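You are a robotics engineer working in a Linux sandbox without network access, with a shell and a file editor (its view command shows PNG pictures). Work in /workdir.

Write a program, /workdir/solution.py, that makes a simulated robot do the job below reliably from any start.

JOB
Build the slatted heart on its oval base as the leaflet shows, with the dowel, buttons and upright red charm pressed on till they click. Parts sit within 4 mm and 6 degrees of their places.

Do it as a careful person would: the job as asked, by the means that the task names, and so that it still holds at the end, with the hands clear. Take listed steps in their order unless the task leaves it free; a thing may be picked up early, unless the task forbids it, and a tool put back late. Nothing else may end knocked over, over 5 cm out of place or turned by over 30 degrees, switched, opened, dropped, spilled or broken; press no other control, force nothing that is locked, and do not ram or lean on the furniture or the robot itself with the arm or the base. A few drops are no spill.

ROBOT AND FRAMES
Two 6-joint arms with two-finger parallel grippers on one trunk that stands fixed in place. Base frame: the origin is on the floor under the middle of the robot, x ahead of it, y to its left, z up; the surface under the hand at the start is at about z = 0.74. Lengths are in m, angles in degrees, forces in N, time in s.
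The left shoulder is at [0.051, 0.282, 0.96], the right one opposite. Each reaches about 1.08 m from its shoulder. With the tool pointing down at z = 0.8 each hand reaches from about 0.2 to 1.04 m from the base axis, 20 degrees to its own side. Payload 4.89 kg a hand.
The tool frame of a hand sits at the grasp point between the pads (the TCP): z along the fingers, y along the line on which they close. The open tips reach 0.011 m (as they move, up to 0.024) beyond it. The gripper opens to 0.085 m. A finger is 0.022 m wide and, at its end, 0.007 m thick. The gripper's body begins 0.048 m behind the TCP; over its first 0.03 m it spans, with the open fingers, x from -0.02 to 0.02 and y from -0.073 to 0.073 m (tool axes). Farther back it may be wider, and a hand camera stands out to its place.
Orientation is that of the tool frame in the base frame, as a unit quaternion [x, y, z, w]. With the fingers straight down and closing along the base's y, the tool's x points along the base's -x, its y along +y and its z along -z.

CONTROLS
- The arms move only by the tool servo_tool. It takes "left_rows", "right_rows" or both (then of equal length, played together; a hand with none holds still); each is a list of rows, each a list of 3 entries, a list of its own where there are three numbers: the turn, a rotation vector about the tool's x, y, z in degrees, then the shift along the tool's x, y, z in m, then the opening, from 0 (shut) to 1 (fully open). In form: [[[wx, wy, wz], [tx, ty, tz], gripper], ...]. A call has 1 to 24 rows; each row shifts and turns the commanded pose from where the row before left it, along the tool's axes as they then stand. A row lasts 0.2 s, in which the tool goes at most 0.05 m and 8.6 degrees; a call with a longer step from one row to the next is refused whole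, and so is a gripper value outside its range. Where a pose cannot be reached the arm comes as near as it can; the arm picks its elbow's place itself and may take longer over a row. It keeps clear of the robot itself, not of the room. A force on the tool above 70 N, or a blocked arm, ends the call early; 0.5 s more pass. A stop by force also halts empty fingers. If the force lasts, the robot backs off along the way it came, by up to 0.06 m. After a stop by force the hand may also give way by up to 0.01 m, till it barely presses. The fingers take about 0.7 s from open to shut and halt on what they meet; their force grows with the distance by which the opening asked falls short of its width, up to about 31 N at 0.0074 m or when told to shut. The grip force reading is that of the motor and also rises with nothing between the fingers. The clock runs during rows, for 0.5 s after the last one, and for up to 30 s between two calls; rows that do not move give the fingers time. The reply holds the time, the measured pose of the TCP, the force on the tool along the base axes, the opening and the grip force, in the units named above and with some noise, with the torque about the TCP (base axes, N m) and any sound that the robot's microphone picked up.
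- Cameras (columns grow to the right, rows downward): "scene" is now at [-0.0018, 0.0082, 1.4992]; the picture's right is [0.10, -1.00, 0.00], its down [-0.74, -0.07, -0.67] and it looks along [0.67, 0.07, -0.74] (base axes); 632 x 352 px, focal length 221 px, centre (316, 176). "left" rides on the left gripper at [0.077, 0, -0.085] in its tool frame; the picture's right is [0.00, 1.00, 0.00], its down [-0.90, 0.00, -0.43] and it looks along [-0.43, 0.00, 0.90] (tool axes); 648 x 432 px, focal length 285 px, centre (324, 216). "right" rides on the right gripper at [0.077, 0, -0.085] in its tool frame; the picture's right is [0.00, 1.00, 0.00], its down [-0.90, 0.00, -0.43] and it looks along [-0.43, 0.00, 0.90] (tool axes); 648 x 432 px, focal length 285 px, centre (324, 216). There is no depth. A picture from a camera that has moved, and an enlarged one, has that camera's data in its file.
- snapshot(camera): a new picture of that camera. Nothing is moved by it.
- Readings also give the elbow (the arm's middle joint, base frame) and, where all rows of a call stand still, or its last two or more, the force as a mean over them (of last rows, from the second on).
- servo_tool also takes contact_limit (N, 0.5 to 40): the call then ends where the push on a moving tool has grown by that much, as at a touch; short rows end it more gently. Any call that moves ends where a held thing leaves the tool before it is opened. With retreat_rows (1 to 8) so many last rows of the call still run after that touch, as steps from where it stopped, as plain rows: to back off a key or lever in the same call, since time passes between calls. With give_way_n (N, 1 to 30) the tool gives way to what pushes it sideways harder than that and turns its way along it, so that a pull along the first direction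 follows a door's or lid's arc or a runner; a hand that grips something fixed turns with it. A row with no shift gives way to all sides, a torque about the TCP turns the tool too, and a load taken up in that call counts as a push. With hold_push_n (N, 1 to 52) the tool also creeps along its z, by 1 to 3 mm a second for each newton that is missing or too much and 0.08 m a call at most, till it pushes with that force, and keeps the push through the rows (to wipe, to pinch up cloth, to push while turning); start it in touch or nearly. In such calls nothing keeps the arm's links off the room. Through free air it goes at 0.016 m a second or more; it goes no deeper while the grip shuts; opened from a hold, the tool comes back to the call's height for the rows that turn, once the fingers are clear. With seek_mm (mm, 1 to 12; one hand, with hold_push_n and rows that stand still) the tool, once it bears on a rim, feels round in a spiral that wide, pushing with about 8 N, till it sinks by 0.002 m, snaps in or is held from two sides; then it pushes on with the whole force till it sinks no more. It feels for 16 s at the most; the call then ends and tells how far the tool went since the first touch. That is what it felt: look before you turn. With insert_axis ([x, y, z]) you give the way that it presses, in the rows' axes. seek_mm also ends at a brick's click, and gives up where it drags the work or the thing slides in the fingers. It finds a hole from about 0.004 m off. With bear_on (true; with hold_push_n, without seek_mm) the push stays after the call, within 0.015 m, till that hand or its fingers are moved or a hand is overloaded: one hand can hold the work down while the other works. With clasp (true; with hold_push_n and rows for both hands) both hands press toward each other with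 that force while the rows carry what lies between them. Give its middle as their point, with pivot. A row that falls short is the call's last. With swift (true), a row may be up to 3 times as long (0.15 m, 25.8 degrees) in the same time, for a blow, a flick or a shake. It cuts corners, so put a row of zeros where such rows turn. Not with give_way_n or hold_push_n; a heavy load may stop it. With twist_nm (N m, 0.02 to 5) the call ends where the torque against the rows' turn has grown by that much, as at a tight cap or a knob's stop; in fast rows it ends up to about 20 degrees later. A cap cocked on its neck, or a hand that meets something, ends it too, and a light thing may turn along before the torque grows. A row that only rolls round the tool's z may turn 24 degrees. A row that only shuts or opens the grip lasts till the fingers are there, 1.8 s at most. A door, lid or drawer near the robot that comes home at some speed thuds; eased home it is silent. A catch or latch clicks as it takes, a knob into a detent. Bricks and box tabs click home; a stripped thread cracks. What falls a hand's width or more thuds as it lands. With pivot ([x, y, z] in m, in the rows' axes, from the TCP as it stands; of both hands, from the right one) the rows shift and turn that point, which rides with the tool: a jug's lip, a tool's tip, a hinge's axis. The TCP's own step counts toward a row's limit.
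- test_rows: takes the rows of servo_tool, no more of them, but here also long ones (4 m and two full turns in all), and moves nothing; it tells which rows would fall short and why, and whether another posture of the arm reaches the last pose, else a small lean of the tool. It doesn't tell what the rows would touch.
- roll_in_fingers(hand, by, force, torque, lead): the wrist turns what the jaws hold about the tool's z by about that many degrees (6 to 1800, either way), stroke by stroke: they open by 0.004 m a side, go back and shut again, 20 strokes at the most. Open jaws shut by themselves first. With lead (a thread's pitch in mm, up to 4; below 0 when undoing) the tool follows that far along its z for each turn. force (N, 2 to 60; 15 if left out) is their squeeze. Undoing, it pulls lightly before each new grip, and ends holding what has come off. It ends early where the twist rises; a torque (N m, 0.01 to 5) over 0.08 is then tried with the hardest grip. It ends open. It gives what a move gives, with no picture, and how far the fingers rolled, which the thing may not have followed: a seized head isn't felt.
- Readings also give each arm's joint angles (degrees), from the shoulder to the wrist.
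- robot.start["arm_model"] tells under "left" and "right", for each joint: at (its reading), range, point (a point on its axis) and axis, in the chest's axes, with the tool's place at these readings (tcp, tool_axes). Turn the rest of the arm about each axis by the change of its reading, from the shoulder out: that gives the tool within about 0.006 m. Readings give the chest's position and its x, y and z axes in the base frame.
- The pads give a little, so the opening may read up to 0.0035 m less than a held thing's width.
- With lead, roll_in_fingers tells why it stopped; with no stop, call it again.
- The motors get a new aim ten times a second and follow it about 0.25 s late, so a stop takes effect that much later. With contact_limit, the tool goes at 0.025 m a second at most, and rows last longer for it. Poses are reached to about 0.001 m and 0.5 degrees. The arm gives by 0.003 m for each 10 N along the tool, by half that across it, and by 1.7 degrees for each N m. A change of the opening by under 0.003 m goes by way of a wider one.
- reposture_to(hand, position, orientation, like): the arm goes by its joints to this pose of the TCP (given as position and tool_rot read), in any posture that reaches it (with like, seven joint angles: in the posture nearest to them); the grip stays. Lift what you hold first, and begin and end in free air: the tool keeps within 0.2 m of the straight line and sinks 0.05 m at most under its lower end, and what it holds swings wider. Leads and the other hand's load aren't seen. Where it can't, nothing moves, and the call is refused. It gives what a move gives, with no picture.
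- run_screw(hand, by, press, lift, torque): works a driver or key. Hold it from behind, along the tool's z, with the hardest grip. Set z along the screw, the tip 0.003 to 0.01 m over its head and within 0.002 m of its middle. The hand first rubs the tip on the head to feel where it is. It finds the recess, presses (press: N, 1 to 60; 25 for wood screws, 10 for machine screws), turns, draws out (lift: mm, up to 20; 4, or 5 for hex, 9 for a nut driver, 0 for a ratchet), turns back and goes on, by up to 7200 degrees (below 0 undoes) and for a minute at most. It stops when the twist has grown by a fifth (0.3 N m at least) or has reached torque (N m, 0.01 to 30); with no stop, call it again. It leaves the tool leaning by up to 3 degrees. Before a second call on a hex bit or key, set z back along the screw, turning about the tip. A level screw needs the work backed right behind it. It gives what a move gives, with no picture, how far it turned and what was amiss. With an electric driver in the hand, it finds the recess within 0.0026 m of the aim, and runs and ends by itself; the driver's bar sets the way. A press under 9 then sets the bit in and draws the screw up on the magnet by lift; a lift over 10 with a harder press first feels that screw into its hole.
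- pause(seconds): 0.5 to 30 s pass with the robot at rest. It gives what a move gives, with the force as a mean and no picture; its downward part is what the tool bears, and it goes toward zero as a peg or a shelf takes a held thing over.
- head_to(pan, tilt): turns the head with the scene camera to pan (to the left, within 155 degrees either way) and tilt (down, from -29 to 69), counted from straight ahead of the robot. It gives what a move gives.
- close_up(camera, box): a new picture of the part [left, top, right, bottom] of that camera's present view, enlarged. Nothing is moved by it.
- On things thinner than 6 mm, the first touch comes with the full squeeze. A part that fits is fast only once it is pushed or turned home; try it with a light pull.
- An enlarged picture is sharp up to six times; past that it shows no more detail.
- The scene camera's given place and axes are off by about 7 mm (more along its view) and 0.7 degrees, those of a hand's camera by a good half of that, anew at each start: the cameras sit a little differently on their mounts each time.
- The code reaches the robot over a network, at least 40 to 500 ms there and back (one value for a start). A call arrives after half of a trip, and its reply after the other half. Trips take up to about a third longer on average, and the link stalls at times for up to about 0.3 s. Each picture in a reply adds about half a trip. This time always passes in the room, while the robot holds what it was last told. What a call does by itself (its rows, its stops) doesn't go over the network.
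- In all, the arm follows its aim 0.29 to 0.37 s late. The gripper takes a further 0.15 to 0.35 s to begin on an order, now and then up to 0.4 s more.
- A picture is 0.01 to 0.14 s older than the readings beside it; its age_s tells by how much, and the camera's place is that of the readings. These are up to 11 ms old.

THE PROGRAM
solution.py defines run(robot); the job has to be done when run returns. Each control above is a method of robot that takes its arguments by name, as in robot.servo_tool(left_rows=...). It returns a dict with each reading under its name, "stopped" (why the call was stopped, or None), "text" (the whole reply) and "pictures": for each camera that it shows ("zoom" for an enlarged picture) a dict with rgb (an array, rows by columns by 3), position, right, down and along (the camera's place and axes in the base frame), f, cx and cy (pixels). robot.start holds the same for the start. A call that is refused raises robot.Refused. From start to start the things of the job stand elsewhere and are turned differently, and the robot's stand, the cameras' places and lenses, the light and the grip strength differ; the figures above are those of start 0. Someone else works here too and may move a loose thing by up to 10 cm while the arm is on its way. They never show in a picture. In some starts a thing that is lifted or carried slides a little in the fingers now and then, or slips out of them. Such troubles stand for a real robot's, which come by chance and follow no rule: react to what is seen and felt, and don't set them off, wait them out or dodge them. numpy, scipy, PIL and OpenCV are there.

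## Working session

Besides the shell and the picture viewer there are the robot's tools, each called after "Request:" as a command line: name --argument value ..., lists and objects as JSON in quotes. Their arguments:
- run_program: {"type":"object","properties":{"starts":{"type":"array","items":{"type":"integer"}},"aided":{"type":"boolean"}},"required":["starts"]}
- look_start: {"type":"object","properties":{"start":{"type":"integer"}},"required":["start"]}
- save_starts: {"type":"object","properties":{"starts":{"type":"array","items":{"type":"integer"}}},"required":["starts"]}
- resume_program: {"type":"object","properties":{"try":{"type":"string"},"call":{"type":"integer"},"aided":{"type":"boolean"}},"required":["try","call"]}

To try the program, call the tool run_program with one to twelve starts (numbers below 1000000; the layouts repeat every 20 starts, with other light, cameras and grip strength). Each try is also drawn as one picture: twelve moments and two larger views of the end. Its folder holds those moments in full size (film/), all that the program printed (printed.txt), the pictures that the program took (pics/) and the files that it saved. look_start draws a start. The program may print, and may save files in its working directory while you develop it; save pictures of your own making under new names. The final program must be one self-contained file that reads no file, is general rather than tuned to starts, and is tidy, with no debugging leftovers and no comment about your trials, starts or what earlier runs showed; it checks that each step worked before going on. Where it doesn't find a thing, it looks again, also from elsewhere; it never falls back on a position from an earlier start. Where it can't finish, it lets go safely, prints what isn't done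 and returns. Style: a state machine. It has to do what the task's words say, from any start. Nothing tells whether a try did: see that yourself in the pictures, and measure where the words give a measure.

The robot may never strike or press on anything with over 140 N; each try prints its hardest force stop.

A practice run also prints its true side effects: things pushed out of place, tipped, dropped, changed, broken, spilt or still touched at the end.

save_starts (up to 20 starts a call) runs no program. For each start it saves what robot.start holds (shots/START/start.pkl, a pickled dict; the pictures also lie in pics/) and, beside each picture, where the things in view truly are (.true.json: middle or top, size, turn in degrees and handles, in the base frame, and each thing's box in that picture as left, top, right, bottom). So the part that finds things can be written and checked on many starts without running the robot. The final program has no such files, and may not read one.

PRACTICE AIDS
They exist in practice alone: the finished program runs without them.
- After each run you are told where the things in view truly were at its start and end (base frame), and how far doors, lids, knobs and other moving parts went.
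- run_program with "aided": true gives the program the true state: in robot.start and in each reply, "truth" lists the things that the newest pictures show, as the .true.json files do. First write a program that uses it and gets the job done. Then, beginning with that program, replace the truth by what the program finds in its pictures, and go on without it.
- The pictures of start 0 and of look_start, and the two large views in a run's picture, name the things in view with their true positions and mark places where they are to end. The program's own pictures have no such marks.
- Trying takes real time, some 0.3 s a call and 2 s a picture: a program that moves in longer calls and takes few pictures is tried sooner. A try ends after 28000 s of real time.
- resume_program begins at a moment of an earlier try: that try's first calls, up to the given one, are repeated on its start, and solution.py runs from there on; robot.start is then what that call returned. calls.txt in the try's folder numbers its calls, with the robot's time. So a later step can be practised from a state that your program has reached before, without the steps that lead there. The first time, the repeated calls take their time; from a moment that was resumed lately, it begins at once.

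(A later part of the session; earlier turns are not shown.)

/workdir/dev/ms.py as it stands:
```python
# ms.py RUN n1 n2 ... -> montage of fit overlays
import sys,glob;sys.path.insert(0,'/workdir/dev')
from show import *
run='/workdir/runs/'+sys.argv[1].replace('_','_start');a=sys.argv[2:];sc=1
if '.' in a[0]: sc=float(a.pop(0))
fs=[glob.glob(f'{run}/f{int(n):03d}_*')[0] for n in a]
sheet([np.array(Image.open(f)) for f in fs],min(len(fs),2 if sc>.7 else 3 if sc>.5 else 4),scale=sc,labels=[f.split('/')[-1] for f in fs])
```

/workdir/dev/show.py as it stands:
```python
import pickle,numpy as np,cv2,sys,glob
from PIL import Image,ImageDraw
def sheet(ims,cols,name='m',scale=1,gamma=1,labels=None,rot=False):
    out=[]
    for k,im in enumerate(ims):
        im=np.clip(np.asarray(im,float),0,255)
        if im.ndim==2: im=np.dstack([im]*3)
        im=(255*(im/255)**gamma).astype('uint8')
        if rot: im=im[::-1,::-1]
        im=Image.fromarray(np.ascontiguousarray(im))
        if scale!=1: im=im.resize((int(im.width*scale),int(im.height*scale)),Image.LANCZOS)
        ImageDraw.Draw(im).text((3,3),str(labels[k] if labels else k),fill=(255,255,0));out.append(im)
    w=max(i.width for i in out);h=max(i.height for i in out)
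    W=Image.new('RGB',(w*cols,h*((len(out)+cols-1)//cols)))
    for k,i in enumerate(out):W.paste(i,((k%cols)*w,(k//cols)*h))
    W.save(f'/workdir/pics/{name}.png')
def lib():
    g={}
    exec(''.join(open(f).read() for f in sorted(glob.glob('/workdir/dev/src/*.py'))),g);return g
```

View /workdir/runs/057_start63/film.png

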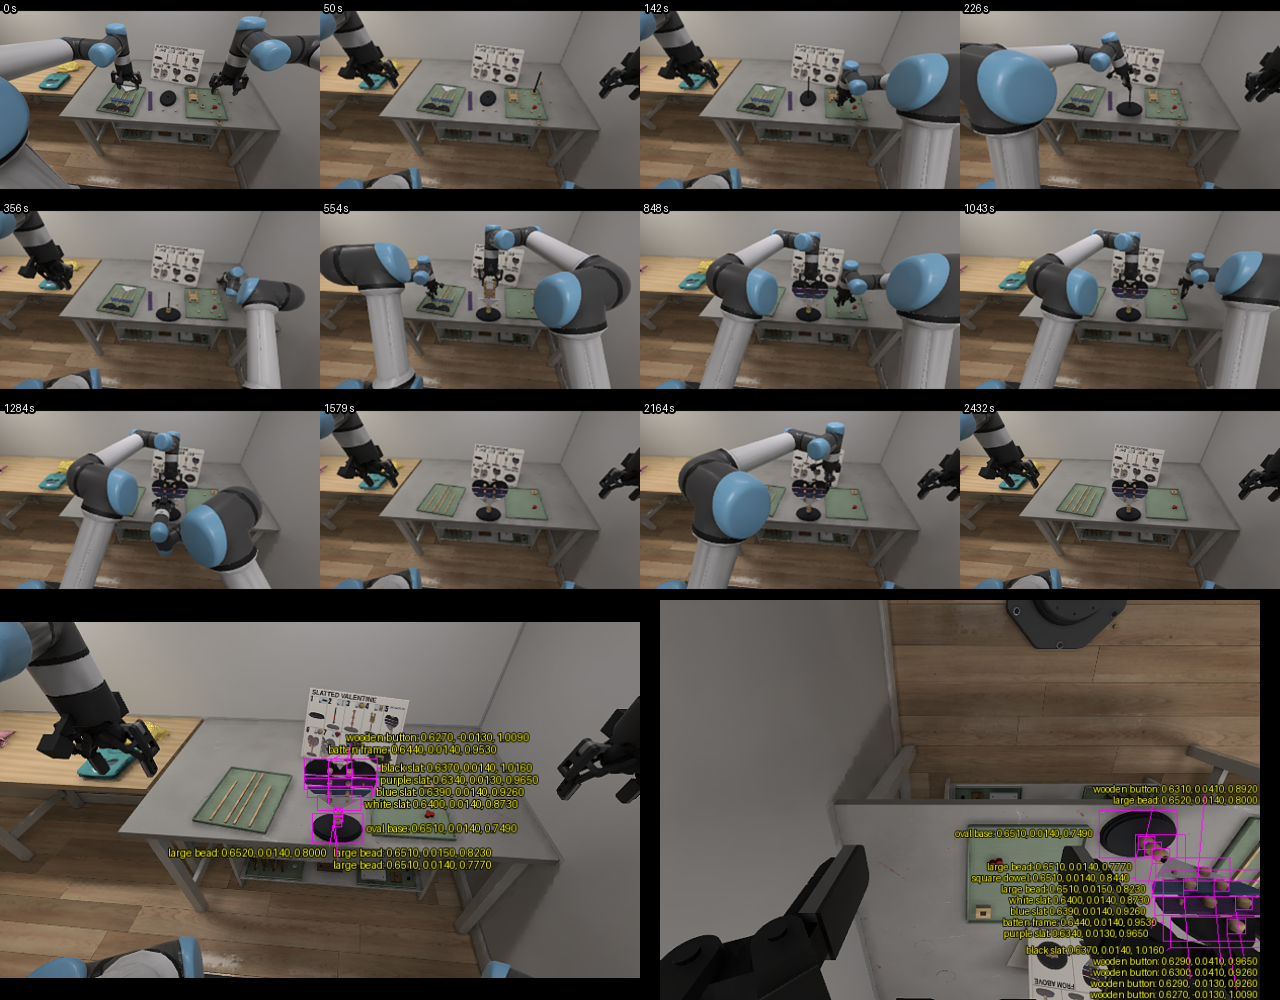

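```bash
cd /workdir; sed -n '/== fetch step 13/,/== choose step 14/p' runs/057_start63/log.txt | cut -c1-190 | head -50; echo ======70; sed -n '1,/== choose step 1 /p' runs/057_start70/log.txt | cut -c1-190 | head -60; echo =====78;  sed -n '1,/== choose step 1 /p' runs/057_start78/log.txt | cut -c1-190 | head -90
```

```text
== fetch step 13 #585 t1028.6 cpu91
  fit98 #588 locate s0.85 d [-1.57 -0.46  0.   -0.    0.   -0.  ] at [ 778.  -356.6  745. ]
  fit99 #588 measure_trays s0.98 d [ 0.2 -0.  -0.   0.   0.   0.2] at [ 785.5 -244.8  740. ]
hole 1.08
   #595 t1054.5 r n7 p [ 779.4 -357.1  770.5] F [-0.8, -0.1, 0.0] g 0.0277    | o [656.6  13.4 969.4]
   gap 6.0 -> 0.015
== mount step 13 #598 t1059.0 cpu92
  fit100 #601 measure_hold s0.35 d [-1.01 -0.09  0.    0.    0.   -0.  ] at [575.6  40.2 924.8]
  fit101 #601 measure_hold s1.00 d [-3.82  0.02 -6.41  0.   -0.03 -0.  ] at [568.8  40.4 923.2]
  fit102 #602 measure_host s0.82 d [ 0.37 -1.02  0.14 -0.25  0.27  0.12] at [655.1  13.  952.5]
  fit103 #603 measure_host s0.91 d [-0.41  0.5   0.    0.   -0.    0.  ] at [655.1  13.4 953. ]
   #609 t1080.1 r n15 p [608.8  40.9 927.7] F [-1.1, 0.6, 0.4] g 0.015  STOP row 15   | o [657.5  13.1 969.7]
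   #610 t1097.7 r n3 p [612.7  41.7 927.7] F [-7.4, -1.6, -2.3] g 0.015    | o [660.2  13.8 970.2]
   #611 t1100.0 r n8 p [613.   41.9 927.5] F [-8.2, -1.3, -1.0] g 0.015    | o [660.4  13.7 970.1]
  fit104 #614 measure_hold s0.98 d [-0.   -0.02 -0.   -0.   -0.02  0.  ] at [586.8  41.4 927.5]
  fit105 #615 measure_host s0.75 d [ 0.49  0.35 -1.15  0.36 -0.2   0.01] at [656.2  12.9 953.4]
  fit106 #616 measure_host s0.86 d [-0.32  0.42  0.    0.   -0.    0.  ] at [656.2  13.2 953.8]
   #622 t1115.0 r n14 p [610.7  41.4 928. ] F [-3.6, -0.6, 0.2] g 0.015    | o [658.8  13.3 970. ]
   #623 t1132.3 r n3 p [613.   42.  928.9] F [-8.1, -0.3, -5.6] g 0.015    | o [660.1  13.4 971.2]
   #624 t1134.7 r n8 p [613.   41.8 929.1] F [-8.8, 0.8, -5.2] g 0.015    | o [660.2  13.2 971.2]
  fit107 #627 measure_hold s0.99 d [-0.    0.01 -0.   -0.   -0.01  0.  ] at [589.4  40.4 929.4]
  fit108 #628 measure_host s0.75 d [ 0.45 -0.33 -0.06  0.36 -0.07  0.01] at [656.3  12.8 953.5]
  fit109 #629 measure_host s0.86 d [-0.33  0.36  0.    0.   -0.    0.  ] at [656.3  13.1 953.9]
   #635 t1149.9 r n14 p [611.7  42.1 927.3] F [0.1, -0.2, -0.8] g 0.015  STOP row 14   | o [659.3  13.6 970. ]
   #639 t1156.6 r n1 p [613.5  42.7 927.4] F [-5.2, 0.4, -0.6] g 0.0233 thud, thud   | o [660.5  13.5 969.9]
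== check step 13 #641 t1159.1 cpu97
  fit110 #642 misfit s0.22 d [ 4.43 -0.29 -1.15  0.01 -0.01  0.  ] at [634.1  36.2 926.9]
misfit None
  fit111 #643 measure_host s0.80 d [-0.04 -0.72 -1.4   0.48 -0.13 -0.11] at [657.7  13.1 953.1]
  fit112 #644 measure_host s0.98 d [-0.47  0.55  0.    0.   -0.    0.  ] at [657.7  13.6 953.7]
  fit113 #645 misfit s0.21 d [ 4.97  0.51 -0.21  0.    0.   -0.  ] at [634.8  36.2 927.4]
misfit None
Could not see that the part sits: the button is not where it was.
== recover step 13 #645 t1159.1 cpu98
== choose step 13 #663 t1195.5 cpu101
== fetch step 13 #663 t1195.5 cpu110
  fit114 #670 locate s0.99 d [-0.19  3.35 -0.    0.    0.   -0.89] at [651.   14.3 740. ]
   #679 t1237.0 l n9 p [660.   13.4 969.9] F [-0.2, 0.0, -0.5] g 0.0819    | o [ 381.1 -399.5 1187.8]
   gap 58.0 -> 0.0678
  fit115 #686 locate s0.98 d [-1.15 -0.22  0.    0.    0.    0.  ] at [ 824.9 -333.1  745. ]
hole 1.08
   #693 t1259.5 r n7 p [ 824.9 -338.4  773.3] F [0.4, -0.2, -0.3] g 0.0268    | o [660.1  13.5 970.2]
   gap 6.0 -> 0.016
== mount step 13 #696 t1263.6 cpu110
  fit116 #699 measure_hold s0.73 d [-0.54  0.45  0.   -0.01 -0.02  0.01] at [578.5  41.6 929.5]
  fit117 #699 measure_hold s0.82 d [-0.63  0.4  -0.69 -0.01  0.08  0.01] at [577.8  41.6 929.2]
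  fit118 #700 measure_host s0.78 d [-0.31 -1.32  1.7   0.5   0.44 -0.09] at [658.3  13.5 952.7]
  fit119 #701 measure_host s0.92 d [-0.11  0.36 -0.    0.   -0.    0.  ] at [658.3  13.6 953. ]
   #707 t1284.5 r n13 p [604.5  41.3 931.1] F [-0.2, -0.3, 0.0] g 0.016    | o [660.1  13.5 970.2]
   #711 t1291.6 r n5 p [608.9  41.4 931.3] F [-2.5, 0.2, 2.0] g 0.016 snap   | o [660.3  13.4 970.2]
======70
== calibrate step 0 #0 t0.0 cpu0
== survey step 0 #24 t30.8 cpu3
== choose step 0 #32 t42.3 cpu8
== fetch step 0 #32 t42.3 cpu8
  fit1 #36 locate s0.87 d [ 1.23  0.9   0.   -0.   -0.   -0.02] at [ 550.  -288.9  745. ]
   #39 t60.6 r n5 p [ 550.4 -273.6  840. ] F [-0.3, 0.3, 0.1] g 0.021    | o [ 379.6  399.7 1190.1]
   gap 0.0 -> 0.01
== mount step 0 #42 t64.6 cpu8
  fit2 #45 measure_hold s0.67 d [ 0.    0.01  4.2   0.    0.   -0.  ] at [528.2 154.9 875.3]
  fit3 #45 measure_hold s0.67 d [ 1.01  0.01  3.66  0.   -0.09 -0.  ] at [528.6 154.  875.8]
  fit4 #46 measure_host s0.71 d [-1.37  0.28 -0.   -0.    0.06 -1.25] at [527.5 154.6 740. ]
  fit5 #47 measure_host s0.52 d [ 0.29 -0.22 -0.   -0.    0.    0.  ] at [527.6 155.  740. ]
   #53 t84.1 r n15 p [532.3 139.7 849.7] F [3.1, -6.1, 42.0] g 0.01    | o [ 378.5  399.4 1190.4]
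   #54 t85.5 r n3 p [532.8 139.3 846.6] F [1.4, -6.3, 41.9] g 0.01    | o [ 378.5  399.4 1190.5]
== check step 0 #58 t92.8 cpu9
  fit6 #59 misfit s0.59 d [-2.06 -0.84 -1.1  -0.8  -0.1  -6.57] at [529.  153.3 743.9]
misfit [1.1 6.6]
  fit7 #60 measure_host s0.74 d [ 1.3  -0.24 -0.    0.    0.46  0.93] at [527.5 156.3 740. ]
  fit8 #61 measure_host s0.53 d [ 0.2  -0.05 -0.   -0.    0.    0.  ] at [527.5 156.5 740. ]
  fit9 #62 misfit s0.52 d [ 0.81  0.36  3.56 -0.76  0.    0.72] at [526.9 157.2 748.5]
misfit [3.6 1. ]
== push step 0 #62 t92.8 cpu10
   #66 t102.3 r n9 p [530.1 148.3 969.1] F [-0.1, 0.7, 0.4] g 0.01    | o [ 379.2  399.7 1190.1]
   #80 t126.7 r n1 p [ 530.2  149.4 1027.2] F [-0.4, -0.7, 0.7] g 0.0853 thud   | o [ 379.2  399.7 1190.2]
== check step 0 #80 t126.7 cpu10
  fit10 #81 misfit s0.23 d [1.73 0.22 5.16 0.05 0.13 2.08] at [526.7 158.2 750.1]
misfit None
  fit11 #82 measure_host s0.82 d [-0.84  3.57 -0.    0.   -0.    3.22] at [524.3 154.6 740. ]
  fit12 #83 measure_host s0.77 d [ 0.03  0.03 -0.    0.   -0.    0.  ] at [524.3 154.6 740. ]
  fit13 #84 misfit s0.23 d [ 0.91 -1.32  5.47  0.16  0.07  1.95] at [525.2 156.1 750.5]
misfit None
Could not see that the part sits: the dowel is not where it was.
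== recover step 0 #84 t126.7 cpu10
== choose step 0 #102 t167.6 cpu19
== shift step 0 #102 t167.6 cpu19
  fit14 #105 locate s0.83 d [11.93  1.9   0.    0.   -0.    4.77] at [511.2 134.2 751.5]
  fit15 #107 locate s0.71 d [-4.42 -6.22 -0.   -0.   -0.    1.96] at [514.3 141.1 751.5]
  fit16 #111 examine s0.62 d [-0.44 -5.48  6.66  2.68 -2.37  0.41] at [536.   46.8 744.1]
   gap 0.0 -> 0.0001
   #114 t193.1 l n18 p [539.   41.1 783.4] F [-0.3, 0.4, 0.0] g 0.0001  STOP row 17   | o [ 378.4 -398.1 1190.3]
   #115 t197.4 l n18 p [539.   16.7 779.9] F [1.9, 0.9, 1.7] g 0.0001    | o [ 378.4 -398.1 1190.3]
  fit17 #118 locate s0.46 d [-2.62 -0.72 -0.   -0.    0.   -0.02] at [516.8 118.4 751.5]
  fit18 #122 examine s0.73 d [-0.4  -8.59  2.06  0.52 -1.09  0.19] at [523.6  27.6 751. ]
== choose step 0 #122 t205.0 cpu22
== fetch step 0 #122 t205.0 cpu22
  fit19 #126 locate s0.99 d [ 0.25  0.34  0.    0.   -0.   -0.39] at [496.6 122.1 770.6]
   #129 t221.2 r n5 p [521.3  30.  774.7] F [0.4, 0.3, -0.3] g 0.0214    | o [ 380.6  402.1 1187. ]
   gap 0.0 -> 0.01
== mount step 0 #132 t225.4 cpu23
  fit20 #136 measure_hold s0.88 d [ 0.   -0.11 10.67  0.03  0.   -0.  ] at [520.6 152.1 868.3]
  fit21 #137 measure_host s0.69 d [-0.63 -0.95 -0.   -0.01  0.09 -2.08] at [521.  153.5 740. ]
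  fit22 #138 measure_host s0.71 d [ 0.18 -0.24 -0.   -0.   -0.    0.  ] at [521.1 153.7 740. ]
   #144 t243.8 r n15 p [525.6 139.2 855.9] F [-0.6, 0.9, -0.6] g 0.01    | o [ 380.6  402.1 1187. ]
   #145 t245.3 r n3 p [525.5 139.  854.4] F [-0.2, 0.2, -0.4] g 0.01 snap STOP row 3 (  | o [ 380.6  402.1 1187. ]
== check step 0 #148 t249.7 cpu23
  fit23 #149 misfit s0.99 d [ 1.21 -0.26 -0.56  0.02  0.03  0.21] at [521.1 155.  744.4]
misfit [0.6 0.2]
== choose step 1 #149 t249.7 cpu23
=====78
== calibrate step 0 #0 t0.0 cpu0
== survey step 0 #24 t29.8 cpu4
== choose step 0 #32 t41.9 cpu9
== fetch step 0 #32 t41.9 cpu9
  fit1 #36 locate s0.75 d [-0.87  1.13  0.    0.    0.    0.08] at [ 599.9 -439.6  745. ]
  fit2 #36 locate s1.00 d [ 0.05  2.66  2.08  0.31  0.06 -0.1 ] at [ 600.  -436.9  747.1]
   #42 t64.2 r n5 p [ 598.9 -422.   841.5] F [-0.5, 0.3, -0.1] g 0.0213    | o [ 381.1  400.1 1189. ]
   gap 0.0 -> 0.0103
== mount step 0 #45 t68.4 cpu10
  fit3 #48 measure_hold s0.98 d [-0.    0.07  0.   -0.01 -0.    0.  ] at [571.7 -22.5 880.9]
  fit4 #49 measure_host s0.75 d [ 2.84 -1.05 -0.    0.04 -0.02 -3.57] at [574.3 -22.9 740. ]
  fit5 #50 measure_host s0.86 d [-0.23 -0.09  0.    0.   -0.   -0.  ] at [574.1 -22.9 740. ]
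   #54 t84.2 r n15 p [573.1 -39.1 855.5] F [0.8, 0.2, 1.5] g 0.0103  STOP row 9 (  | o [ 381.1  400.1 1189. ]
   #55 t101.5 r n3 p [572.6 -42.1 852.9] F [0.2, 0.5, 7.3] g 0.0103    | o [ 381.   400.1 1189.1]
   #56 t103.8 r n8 p [572.6 -42.  852.9] F [0.6, 0.7, 8.0] g 0.0103    | o [ 380.9  400.1 1189.1]
  fit6 #58 measure_hold s0.82 d [-0.   -0.16  1.44  0.02 -0.91 -0.  ] at [573.6 -24.4 874.4]
  fit7 #59 measure_host s0.71 d [ 0.2   0.08 -0.   -0.01  0.02  0.01] at [574.3 -22.9 740. ]
  fit8 #60 measure_host s0.75 d [ 0.19  0.14  0.    0.   -0.    0.  ] at [574.5 -22.7 740. ]
   #66 t115.9 r n15 p [573.3 -38.1 853.6] F [0.5, 0.5, 1.6] g 0.0103  STOP row 13   | o [ 381.1  400.1 1189. ]
   #67 t133.2 r n3 p [574.2 -36.8 851.2] F [-0.6, 1.1, 8.1] g 0.0103    | o [ 381.   400.1 1189.1]
   #68 t135.5 r n8 p [574.4 -37.2 851.1] F [-1.0, -0.1, 7.4] g 0.0103    | o [ 380.9  400.1 1189.1]
  fit9 #70 measure_hold s0.74 d [-0.    0.23  0.63 -0.01 -0.22  0.  ] at [573.8 -24.  876.8]
  fit10 #71 measure_host s0.72 d [-0.2   0.13 -0.    0.03  0.04  0.31] at [574.3 -22.6 740. ]
  fit11 #72 measure_host s0.86 d [0.32 0.08 0.   0.   0.   0.  ] at [574.6 -22.5 740. ]
   #75 t144.6 r n16 p [573.1 -38.  851.4] F [-0.2, 0.3, 0.9] g 0.0103  STOP row 15   | o [ 381.1  400.1 1189. ]
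  fit12 #77 measure_hold s0.82 d [-0.   -0.05 -2.1  -0.01 -1.05  0.  ] at [574.7 -24.4 883.5]
  fit13 #78 measure_host s0.71 d [ 0.13 -0.43 -0.    0.01 -0.02 -0.34] at [574.7 -23.  740. ]
  fit14 #79 measure_host s0.72 d [-0.33  0.16 -0.    0.   -0.    0.  ] at [574.4 -22.8 740. ]
   #85 t156.8 r n16 p [575.8 -37.6 851.8] F [-0.5, -0.2, 0.8] g 0.0103  STOP row 14   | o [ 381.1  400.2 1189. ]
   #86 t174.2 r n3 p [577.9 -37.6 848.9] F [-2.7, 2.7, 7.4] g 0.0103    | o [ 380.9  400.1 1189.1]
   #87 t176.5 r n8 p [578.3 -38.1 848.9] F [-0.8, 0.4, 7.6] g 0.0103    | o [ 380.9  400.1 1189.1]
  fit15 #89 measure_hold s0.76 d [-0.    0.14 -0.78 -0.02  0.44  0.  ] at [574.9 -24.7 877.1]
  fit16 #90 measure_host s0.76 d [0.31 0.24 0.   0.04 0.02 0.22] at [574.7 -22.6 740. ]
  fit17 #91 measure_host s0.76 d [ 0.32  0.03  0.    0.   -0.    0.  ] at [575.  -22.6 740. ]
   #94 t185.9 r n15 p [574.3 -37.6 847.8] F [-0.1, -1.3, -1.2] g 0.0103  STOP row 15   | o [ 381.1  400.1 1189. ]
   #95 t187.1 r n5 p [574.6 -37.2 848. ] F [-0.2, -1.2, 0.1] g 0.0103  STOP row 3 (  | o [ 381.1  400.1 1189. ]
  fit18 #97 measure_hold s1.00 d [-0.   -0.09 -3.93 -0.04 -0.56 -0.  ] at [574.8 -23.5 882.7]
  fit19 #98 measure_host s0.69 d [-0.06 -0.49 -0.   -0.04 -0.02 -0.5 ] at [575.  -23.1 740. ]
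  fit20 #99 measure_host s0.74 d [-0.    0.28  0.    0.   -0.    0.  ] at [575.  -22.8 740. ]
   #102 t195.6 r n15 p [574.1 -39.9 848.9] F [-0.2, -0.1, 0.6] g 0.0103  STOP row 12   | o [ 381.1  400.1 1189. ]
   #103 t212.9 r n3 p [573.4 -38.  845.7] F [1.9, 1.4, 8.2] g 0.0103    | o [ 381.   400.3 1189. ]
   #104 t215.2 r n8 p [573.  -37.5 845.7] F [2.8, 0.5, 8.4] g 0.0103    | o [ 381.   400.2 1189. ]
Could not put the part in its place: the dowel does not go on.
== recover step 0 #105 t217.2 cpu12
   #109 t228.0 r n9 p [ 466.2 -146.1  767.5] F [-0.9, 0.8, 1.6] g 0.0103    | o [ 381.   400.1 1189. ]
== choose step 0 #112 t231.8 cpu13
== fetch step 0 #112 t231.8 cpu13
  fit21 #114 locate s1.00 d [0.54 1.45 0.   0.   0.   0.26] at [ 377.7 -146.5  751.5]
   #118 t238.9 r n5 p [ 470.4 -145.8  766.4] F [-0.4, -0.4, 0.0] g 0.021    | o [ 381.1  400.1 1189. ]
   gap 0.0 -> 0.0101
== mount step 0 #121 t242.9 cpu13
  fit22 #123 measure_hold s1.00 d [ 0.   -0.   -0.29 -0.01  0.   -0.  ] at [575.6 -24.5 880.4]
  fit23 #124 measure_host s0.86 d [ 0.92 -0.39 -0.   -0.03  0.01  0.45] at [575.9 -23.2 740. ]
  fit24 #125 measure_host s0.87 d [-0.22  0.12 -0.   -0.   -0.    0.  ] at [575.6 -23.1 740. ]
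   #130 t257.5 r n15 p [575.2 -40.2 842.5] F [-0.9, 0.6, -0.4] g 0.0101    | o [ 381.1  400.1 1189. ]
   #131 t258.9 r n3 p [575.  -40.3 838.4] F [0.8, -0.1, 0.1] g 0.0101    | o [ 381.2  400.1 1189. ]
   #134 t264.1 r n5 p [574.8 -40.9 836. ] F [0.1, -1.8, 2.4] g 0.0101 snap   | o [ 381.   400.1 1189. ]
== check step 0 #137 t268.5 cpu13
  fit25 #138 misfit s0.99 d [ 0.32  0.74  0.03 -0.03  0.05 -0.07] at [576.  -22.4 745. ]
misfit [0.  0.1]
== choose step 1 #138 t268.5 cpu13
```

```bash
cd /workdir; python3 dev/ms.py 057_63 0.6 100 101 103 104 107 116; cp pics/m.png pics/m1.png; python3 dev/ms.py 057_70 0.6 2 3 4 5 6 20; cp pics/m.png pics/m2.png;  python3 dev/ms.py 057_78 0.6 3 5 6 9 12 18
```

```text
(no output)
```

View /workdir/pics/m1.png

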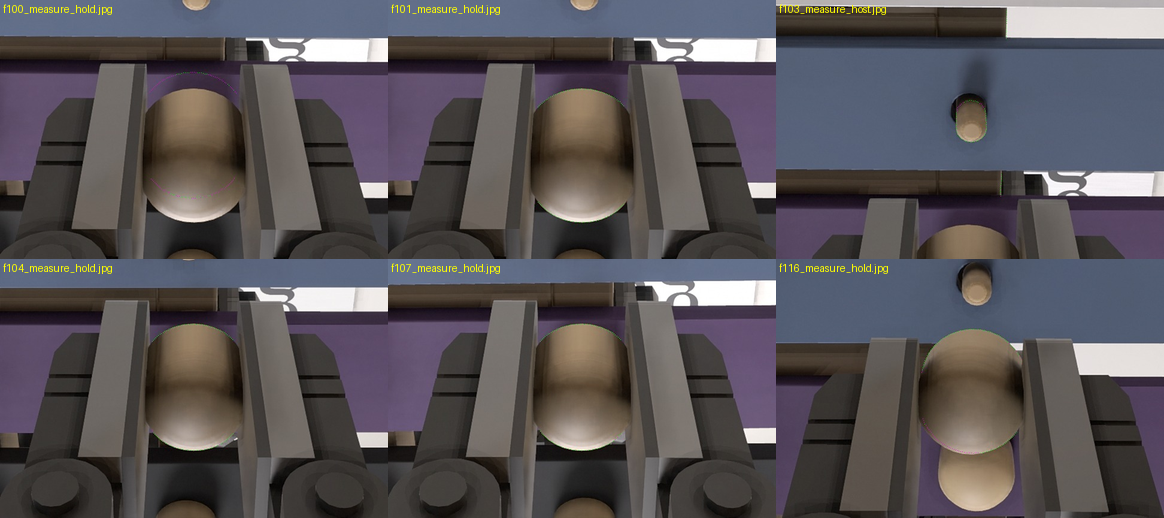

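View /workdir/pics/m2.png

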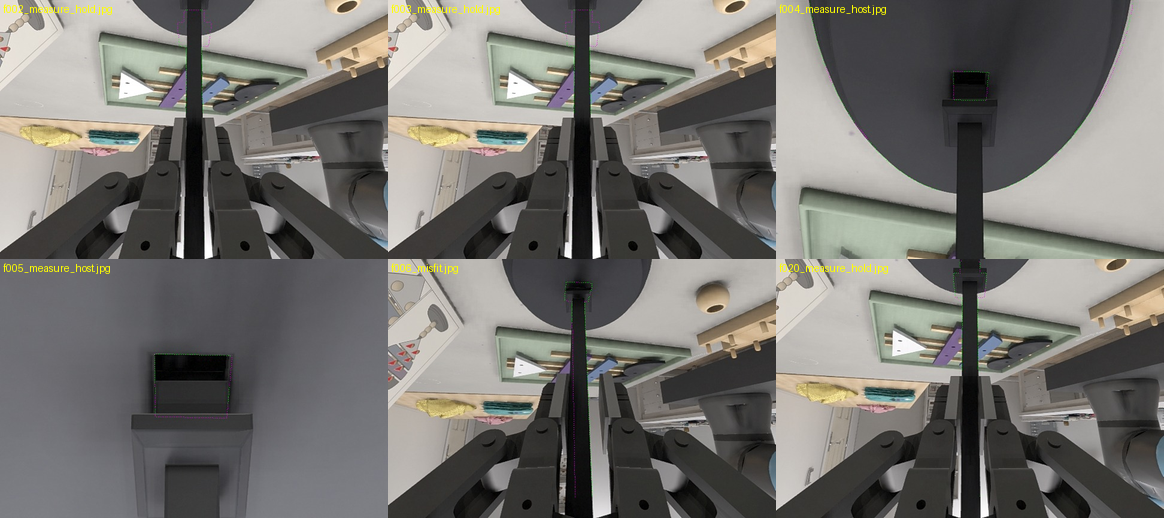

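View /workdir/pics/m.png

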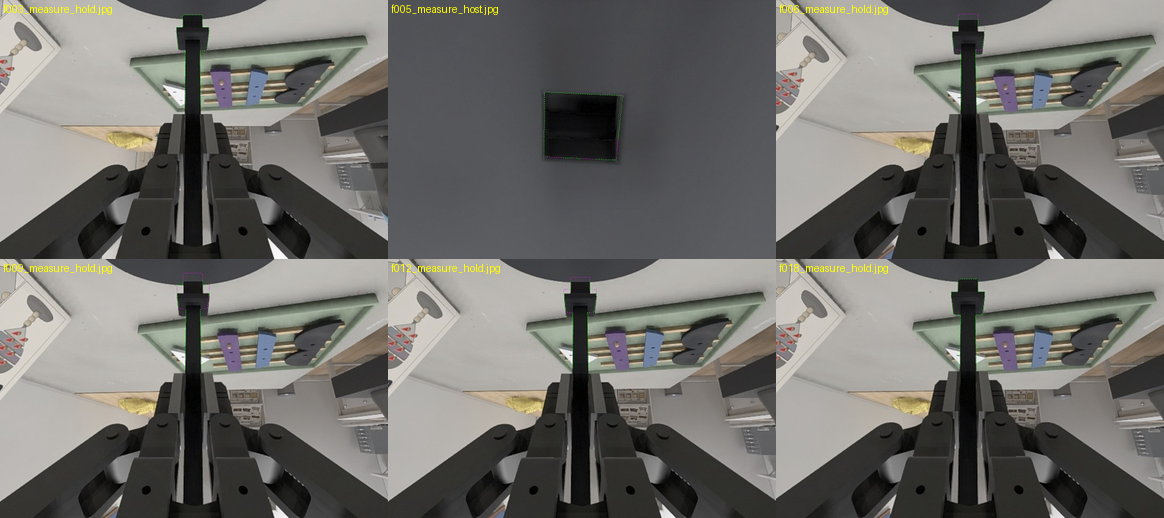

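```bash
cd /workdir; for a in "051_start4 16" "052_start10 16" "053_start66 14" "056_start26 10" "047_start18 10" "047_start18 13"; do set -- $a; echo "## $a"; sed -n "/== mount step $2 /,/== choose step $(($2+1))/p" runs/$1/log.txt | grep -v measure_host | cut -c1-150 | head -14; done; echo; grep -h -A1 "== mount step 0" runs/05[3567]_start*/log.txt | grep measure_hold | awk '{print $4,$6,$7,$8,$9}' | sort | head -60 | tr '\n' ';'
```

```text
## 051_start4 16
== mount step 16 #711 t1342.1 cpu14
  fit10 #713 measure_hold s0.54 d [ 0.49  0.04  0.    0.    0.01 -0.  ] at [596.2 -19.2 895.6]
  fit11 #713 measure_hold s0.98 d [ 0.08  0.12 -3.81 -0.01  0.11  0.  ] at [592.5 -19.1 894.3]
   #721 t1357.8 r n14 p [625.1 -14.7 898.9] F [-1.0, -1.9, -0.5] g 0.0152    | o [675.2  11.4 967.1]
== check step 16 #728 t1369.1 cpu15
  fit14 #729 misfit s0.99 d [0.35 0.27 1.85 0.05 0.06 0.  ] at [649.2 -15.6 892.4]
misfit [0.4 0.1]
== push step 16 #729 t1369.1 cpu15
   gap 0.0 -> 0.0002
   #733 t1376.8 r n10 p [611.2 -15.3 889.4] F [-0.7, 0.0, -0.1] g 0.0002    | o [675.4  11.4 967.8]
   #737 t1383.9 r n5 p [616.  -15.3 890.4] F [-2.6, 0.7, 1.2] g 0.0002 snap   | o [676.4  11.6 967.6]
== check step 16 #739 t1387.6 cpu15
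  fit15 #740 misfit s0.91 d [ 0.51  0.67 -1.44  0.07 -0.04  0.  ] at [652.5 -15.8 892.9]
misfit [0.8 0.1]
## 052_start10 16
== mount step 16 #648 t1144.3 cpu28
  fit14 #650 measure_hold s0.65 d [-0.98  0.04  0.    0.   -0.03 -0.  ] at [477.9 151.5 895.7]
  fit15 #650 measure_hold s1.00 d [-0.75  0.   -3.32 -0.    0.51  0.  ] at [474.8 152.4 894.8]
   #657 t1158.8 r n13 p [506.5 148.  896.3] F [-0.9, -0.1, 2.4] g 0.0149    | o [566.6 168.3 956.3]
== check step 16 #666 t1173.3 cpu29
  fit18 #667 misfit s1.00 d [ 0.11  0.78 -0.49  0.23 -0.03 -0.  ] at [535.1 146.3 891.9]
misfit [0.8 0.2]
== push step 16 #667 t1173.3 cpu30
   gap 0.0 -> 0.0
   #671 t1180.7 r n10 p [495.7 152.5 891.8] F [-0.3, 0.6, 0.9] g 0.0    | o [566.8 168.3 956.2]
   #674 t1185.7 r n5 p [498.9 151.7 892.4] F [-3.2, 0.9, -0.2] g 0.0 snap   | o [567.1 168.2 956.3]
== check step 16 #676 t1189.4 cpu30
  fit19 #677 misfit s0.99 d [ 0.41  1.57 -2.7   0.17  0.05  0.  ] at [537.2 145.6 892.7]
misfit [1.6 0.2]
## 053_start66 14
== mount step 14 #606 t1134.3 cpu115
  fit93 #609 measure_hold s0.18 d [-0.07  0.45  0.   -0.   -0.01  0.  ] at [531.  -65.3 926.4]
  fit94 #609 measure_hold s1.00 d [-4.7   0.   -2.61 -0.01  0.17  0.  ] at [526.6 -65.7 929.4]
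   #616 t1151.2 r n13 p [558.7 -67.2 927.1] F [0.4, 0.5, -0.1] g 0.0155    | o [611.7 -40.8 968.7]
== check step 14 #622 t1161.3 cpu116
  fit97 #623 misfit s1.00 d [ 0.02 -0.03  2.09 -0.    0.17 -0.  ] at [582.  -67.2 926.1]
misfit [0.  0.2]
== push step 14 #623 t1161.3 cpu117
   gap 0.0 -> 0.0
   #627 t1168.7 r n9 p [544.3 -66.3 921.8] F [0.6, 0.8, 0.0] g 0.0    | o [611.9 -40.6 968.9]
   #630 t1174.0 r n5 p [547.  -67.  922.1] F [-2.5, 0.1, 0.6] g 0.0 snap   | o [612.1 -40.7 968.9]
== check step 14 #632 t1177.9 cpu117
  fit98 #633 misfit s1.00 d [-0.2   0.11  0.07  0.04  0.07  0.  ] at [584.  -67.  926.2]
misfit [0.2 0.1]
## 056_start26 10
== mount step 10 #561 t973.8 cpu76
  fit77 #564 measure_hold s0.67 d [-1.64  0.04 -0.    0.    0.05 -0.  ] at [ 527.2  -67.3 1012.3]
  fit78 #564 measure_hold s0.96 d [-1.85 -0.02 -2.65  0.    0.23 -0.  ] at [ 525.   -67.7 1010.9]
   #572 t991.7 r n13 p [ 556.9  -67.6 1010. ] F [0.0, -1.4, -0.2] g 0.0154    | o [607.5 -41.1 969.1]
== check step 10 #580 t1004.1 cpu78
  fit81 #581 misfit s1.00 d [ 0.6  -0.62  0.62  0.02 -0.    0.  ] at [ 580.6  -68.9 1009.3]
misfit [0.9 0. ]
== push step 10 #581 t1004.1 cpu78
   gap 0.0 -> 0.0
   #586 t1012.2 r n9 p [ 543.1  -69.3 1008.3] F [-0.7, 1.0, -0.4] g 0.0    | o [607.8 -41.5 969. ]
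   #589 t1017.3 r n5 p [ 546.9  -69.  1008.5] F [-2.5, 0.8, 0.7] g 0.0 snap   | o [608.1 -41.4 969. ]
== check step 10 #591 t1020.9 cpu78
  fit82 #592 misfit s1.00 d [ 0.23 -0.47 -0.16 -0.01  0.07  0.  ] at [ 581.4  -68.6 1009.4]
misfit [0.5 0.1]
## 047_start18 10
== mount step 10 #543 t1018.0 cpu28
  fit34 #545 measure_hold s0.50 d [-1.55  0.11 -0.   -0.    0.02  0.  ] at [ 491.2  -21.6 1011.7]
  fit35 #545 measure_hold s0.98 d [-1.34  0.02 -2.5   0.   -0.16 -0.  ] at [ 489.3  -21.2 1010. ]
   #553 t1035.1 l n14 p [ 521.5  -21.3 1009.7] F [-0.7, 0.2, 0.5] g 0.0151    | o [575.3   4.3 954. ]
== check step 10 #562 t1050.6 cpu29
  fit38 #563 misfit s1.00 d [-0.41 -0.02 -0.7  -0.   -0.01 -0.  ] at [ 548.   -21.6 1009.9]
misfit [0.4 0. ]
== push step 10 #563 t1050.6 cpu30
   gap 0.0 -> 0.0
   #568 t1059.5 l n9 p [ 510.1  -21.2 1009.5] F [0.1, 0.6, -0.1] g 0.0    | o [575.4   4.7 954.3]
   #572 t1066.9 l n5 p [ 513.5  -21.5 1009.6] F [-2.7, -0.8, -0.2] g 0.0 snap   | o [575.7   4.7 954.3]
== check step 10 #574 t1070.8 cpu30
  fit39 #575 misfit s1.00 d [-0.41  0.   -1.29 -0.02 -0.03  0.  ] at [ 548.6  -21.6 1009.9]
misfit [0.4 0. ]
## 047_start18 13
== mount step 13 #677 t1268.4 cpu54
  fit53 #679 measure_hold s0.70 d [-0.08  0.17 -0.01  0.01  0.2  -0.01] at [492.3  32.3 928.7]
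  fit54 #679 measure_hold s1.00 d [-0.22  0.12 -1.53 -0.02  0.34  0.01] at [490.9  32.2 928.2]
   #684 t1280.9 r n13 p [516.3  35.7 930.2] F [-1.1, -0.1, -0.5] g 0.0157  STOP row 12   | o [575.9   4.1 953.7]
   #685 t1285.9 r n3 p [527.1  35.  930.7] F [-2.9, 0.2, -0.3] g 0.0151  STOP row 3 (  it sank and bears again, or is held from two sides; the com | o
== check step 13 #692 t1298.0 cpu55
  fit57 #693 misfit s1.00 d [-0.27  0.45 -3.14  0.12 -0.17 -0.  ] at [551.5  32.5 926.9]
misfit [0.5 0.2]
== push step 13 #693 t1298.0 cpu55
   gap 0.0 -> 0.0
   #697 t1306.2 r n9 p [509.3  33.5 922.9] F [0.0, 0.5, 0.4] g 0.0    | o [579.    4.4 954.4]
   #702 t1315.5 r n5 p [515.3  32.1 923. ] F [-2.3, 0.8, 1.0] g 0.0 snap   | o [579.4   4.2 953.9]
== check step 13 #704 t1319.4 cpu55
  fit58 #705 misfit s1.00 d [-0.46  0.16 -4.12  0.11 -0.14 -0.  ] at [552.5  32.7 926.6]

s0.67 [ 0. 0.01 4.2;s0.87 [-0. -0.22 0.51 0.05;s0.88 [ 0. -0.11 10.67;s0.92 [-0. 0.18 0.47 -0.06;s0.93 [-0. -0.01 -0.08 -0.;s0.93 [-0. 0.22 0.71 -0.09;s0.94 [-0. 0.02 0.36 -0.04;s0.94 [-0. 0.02 0.66 0.05;s0.94 [-0. 0.05 -0.12 -0.;s0.96 [-0. -0.04 0.53 0.05;s0.97 [-0. 0.15 1.25 -0.04;s0.98 [ 0. -0.06 -0.04;s0.98 [-0. 0.07 0. -0.01;s0.99 [ 0. -0. 0.8;s0.99 [ 0. 0.01 -0.16;s0.99 [ 0. 0.08 0.15;s0.99 [-0. -0.01 -0.28 0.13;s0.99 [-0. -0.06 3.19 -0.02;s0.99 [-0. 0.04 -0.02 -0.03;s1.00 [ 0. -0. -0.29;s1.00 [ 0. -0.01 0.;s1.00 [ 0. -0.03 -0.27;s1.00 [ 0. -0.04 -0.07;s1.00 [ 0. -0.05 0.;s1.00 [ 0. -0.06 0.13;s1.00 [ 0. -0.08 -0.36;s1.00 [ 0. -0.12 -0.19;s1.00 [ 0. 0.02 -0.17;s1.00 [ 0. 0.02 0.12;s1.00 [ 0. 0.07 -0.12;s1.00 [ 0. 0.07 0.03;s1.00 [ 0. 0.1 0.38;s1.00 [-0. -0.01 0.41 -0.04;s1.00 [-0. -0.02 -0.01 -0.01;s1.00 [-0. -0.03 -0.2 0.01;s1.00 [-0. -0.04 -0.38 0.;s1.00 [-0. -0.05 -0.1 0.09;s1.00 [-0. -0.05 -0.48 0.07;s1.00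 [-0. -0.11 -0.03 0.06;s1.00 [-0. -0.13 -0.62 0.05;s1.00 [-0. 0.01 -0.01 0.12;s1.00 [-0. 0.02 -0.08 -0.12;s1.00 [-0. 0.02 -0.31 -0.07;s1.00 [-0. 0.04 -0.4 -0.07;s1.00 [-0. 0.04 -0.54 -0.08;s1.00 [-0. 0.05 -0.02 -0.08;s1.00 [-0. 0.06 0.42 -0.03;s1.00 [-0. 0.07 -0.23 0.07;s1.00 [-0. 0.07 -0.44 -0.05;s1.00 [-0. 0.08 -0.07 -0.06;
```

```bash
cd /workdir; sed -n '/== mount step 9/,/== choose step 10/p' runs/057_start77/log.txt | cut -c1-170 | head -50; sed -n '/== fetch step 16/,/== choose step 17/p' runs/057_start70/log.txt | cut -c1-170 | head -70
```

```text
== mount step 9 #414 t709.3 cpu42
Could not put the part in its place: the button cannot be mounted as it is held.
== recover step 9 #414 t709.3 cpu42
   #420 t720.4 l n9 p [ 420.3 -161.1  766.7] F [0.0, -0.5, -0.7] g 0.0156    | o [ 566.6 -131.2  956. ]
== choose step 9 #423 t724.5 cpu43
== fetch step 9 #423 t724.5 cpu48
  fit62 #424 locate s0.94 d [-0.28 -1.33  0.   -0.   -0.   -0.  ] at [ 415.3 -165.   740. ]
hole 1.09
   #428 t735.7 l n7 p [ 417.2 -161.3  766. ] F [-0.2, 0.3, -0.1] g 0.0269    | o [ 566.6 -131.2  956. ]
   gap 6.0 -> 0.0152
== mount step 9 #431 t739.6 cpu48
Could not put the part in its place: the button cannot be mounted as it is held.
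== recover step 9 #431 t739.6 cpu48
   #438 t753.4 l n9 p [ 418.1 -170.3  767.5] F [0.0, -0.2, 0.2] g 0.0152    | o [ 566.6 -131.2  956. ]
== choose step 9 #441 t757.4 cpu49
== fetch step 9 #441 t757.4 cpu53
  fit63 #443 locate s0.90 d [-0.53 -0.11  0.   -0.   -0.    0.  ] at [ 416.5 -164.8  740. ]
hole 1.11
   #448 t774.4 l n7 p [ 419.6 -161.4  767.5] F [-0.5, -0.6, 0.2] g 0.0269    | o [ 566.6 -131.2  956. ]
   gap 6.0 -> 0.0161
== mount step 9 #451 t778.6 cpu54
  fit64 #453 measure_hold s1.00 d [-0.1  -0.   -0.02 -0.    0.34  0.  ] at [ 481.4 -104.4 1009. ]
  fit65 #454 measure_host s0.87 d [-0.06 -0.46  0.09  0.41  0.15 -0.03] at [ 564.3 -131.4  952.6]
  fit66 #455 measure_host s0.98 d [ 0.1  0.9  0.   0.  -0.   0. ] at [ 564.3 -131.5  953.5]
   #461 t794.5 l n13 p [ 510.8 -104.9 1014.4] F [0.1, 0.7, -0.1] g 0.0161    | o [ 566.6 -131.3  956. ]
   #464 t799.8 l n5 p [ 514.6 -104.9 1014.6] F [-2.4, 2.5, -1.1] g 0.0161 snap   | o [ 567.1 -131.6  956. ]
== check step 9 #467 t803.6 cpu54
  fit67 #468 misfit s1.00 d [-0.05 -0.21  1.05 -0.07 -0.01  0.  ] at [ 539.  -104.3 1009.5]
misfit [0.2 0.1]
== choose step 10 #468 t803.6 cpu54
== fetch step 16 #785 t1441.1 cpu156
  fit135 #794 locate s0.85 d [-1.31  5.49 -0.   -0.    0.   -0.37] at [560.2 152.8 740. ]
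   #801 t1482.6 l n9 p [570.1 152.6 955. ] F [-0.2, -0.8, -1.0] g 0.0848    | o [ 379.5 -399.9 1190.2]
   gap 58.0 -> 0.068
  fit136 #807 locate s1.00 d [ 2.   -0.11  0.   -0.    0.    0.  ] at [ 289. -312.  745.]
  fit137 #807 measure_trays s0.94 d [-0.3  -0.46  0.    0.    0.   -0.04] at [ 434.5 -195.4  740. ]
hole 1.06
Could not pick the next part up: the button cannot be gripped like that where it lies.
== recover step 16 #807 t1492.5 cpu158
== choose step 16 #807 t1492.5 cpu158
== shift step 16 #807 t1492.5 cpu164
  fit138 #814 locate s1.00 d [-0.36 -0.01  0.   -0.    0.    0.  ] at [ 288.7 -312.1  745. ]
  fit139 #814 measure_trays s0.92 d [-0.06 -0.17 -0.   -0.    0.    0.02] at [ 434.4 -195.3  740. ]
hole 1.07
  fit140 #818 locate s0.96 d [0.31 0.36 0.   0.   0.   0.  ] at [ 289.  -311.7  745. ]
  fit141 #818 measure_trays s0.98 d [-1.6   2.36 -0.   -0.    0.    0.1 ] at [ 436.7 -193.7  740. ]
hole 1.18
   gap 0.0 -> 0.0002
   #824 t1536.8 l n15 p [ 292.5 -314.9  777.2] F [-0.4, 0.3, -0.1] g 0.0002    | o [ 380.9 -398.9 1189.4]
   #825 t1539.8 l n11 p [ 293.  -295.3  777.6] F [0.0, -2.5, 2.9] g 0.0002    | o [ 380.8 -398.9 1189.4]
  fit142 #828 locate s0.98 d [-0.76 -0.55  0.   -0.    0.    0.  ] at [ 289.2 -293.7  745. ]
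  fit143 #828 measure_trays s0.98 d [ 0.61 -0.25  0.    0.   -0.   -0.02] at [ 436.5 -194.3  740. ]
hole 1.07
== choose step 16 #828 t1543.4 cpu168
== fetch step 16 #828 t1543.4 cpu173
  fit144 #831 locate s1.00 d [ 0.45 -0.26 -0.   -0.    0.    0.03] at [559.9 152.4 740. ]
   #838 t1570.9 l n9 p [570.6 152.5 955.6] F [-0.3, -0.2, 0.1] g 0.0819    | o [ 380.8 -398.9 1189.4]
   gap 58.0 -> 0.0682
  fit145 #845 locate s1.00 d [ 0.02  0.08  0.   -0.   -0.    0.  ] at [ 289.3 -293.6  745. ]
  fit146 #845 measure_trays s1.00 d [ 0.   -1.81  0.    0.   -0.   -0.17] at [ 434.7 -194.3  740. ]
hole 1.08
Could not pick the next part up: the button cannot be gripped like that where it lies.
== recover step 16 #845 t1582.4 cpu175
== choose step 16 #845 t1582.4 cpu175
== shift step 16 #845 t1582.4 cpu180
  fit147 #853 locate s1.00 d [-0.08  0.03  0.    0.    0.    0.  ] at [ 289.2 -293.6  745. ]
  fit148 #853 measure_trays s0.92 d [ 1.11  0.38  0.   -0.    0.    0.02] at [ 435.1 -195.4  740. ]
hole 1.01
   #860 t1618.5 l n7 p [ 294.8 -293.4  771.4] F [-0.4, -0.4, 0.4] g 0.027    | o [ 380.3 -399.  1189.5]
   gap 6.0 -> 0.0163
   #866 t1629.8 l n9 p [ 458.3 -179.8  771.3] F [-0.4, -0.3, -0.4] g 0.0163    | o [ 380.3 -399.1 1189.5]
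== choose step 16 #869 t1633.7 cpu183
== fetch step 16 #869 t1633.7 cpu186
  fit149 #873 locate s0.99 d [-0.16  0.19 -0.   -0.    0.   -0.03] at [560.1 152.5 740. ]
   #879 t1658.9 l n9 p [571.6 153.4 955.6] F [0.7, 0.1, -0.1] g 0.0821    | o [ 380.3 -399.1 1189.5]
   gap 58.0 -> 0.0681
  fit150 #885 locate s0.98 d [ 0.17 -0.88  0.   -0.   -0.   -0.  ] at [ 454.9 -175.1  745. ]
hole 1.06
   #890 t1675.4 r n7 p [ 455.3 -175.3  771.4] F [-0.2, -1.2, 1.2] g 0.0276    | o [571.8 153.2 955.8]
   gap 6.0 -> 0.0152
== mount step 16 #893 t1679.7 cpu187
  fit151 #897 measure_hold s0.99 d [-0.61  0.02 -0.01 -0.    0.1   0.  ] at [489.6 122.7 892.7]
  fit152 #898 measure_host s0.83 d [ 0.09 -0.72  0.55  1.71  0.05 -0.09] at [568.3 153.2 953.3]
  fit153 #899 measure_host s0.76 d [ 0.07  0.67 -0.    0.   -0.   -0.  ] at [568.3 153.1 954. ]
   #905 t1700.2 r n13 p [518.  124.7 891.7] F [0.3, 0.6, -0.3] g 0.0152    | o [571.7 153.2 955.8]
   #908 t1705.5 r n5 p [521.2 124.5 891.6] F [-3.6, -1.0, 0.6] g 0.0152 snap   | o [571.7 153.3 955.8]
== check step 16 #911 t1709.7 cpu187
  fit154 #912 misfit s0.98 d [-0.5   0.04  2.03 -0.01 -0.04  0.  ] at [545.1 125.7 892.8]
misfit [0.5 0. ]
== choose step 17 #912 t1709.7 cpu187
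```

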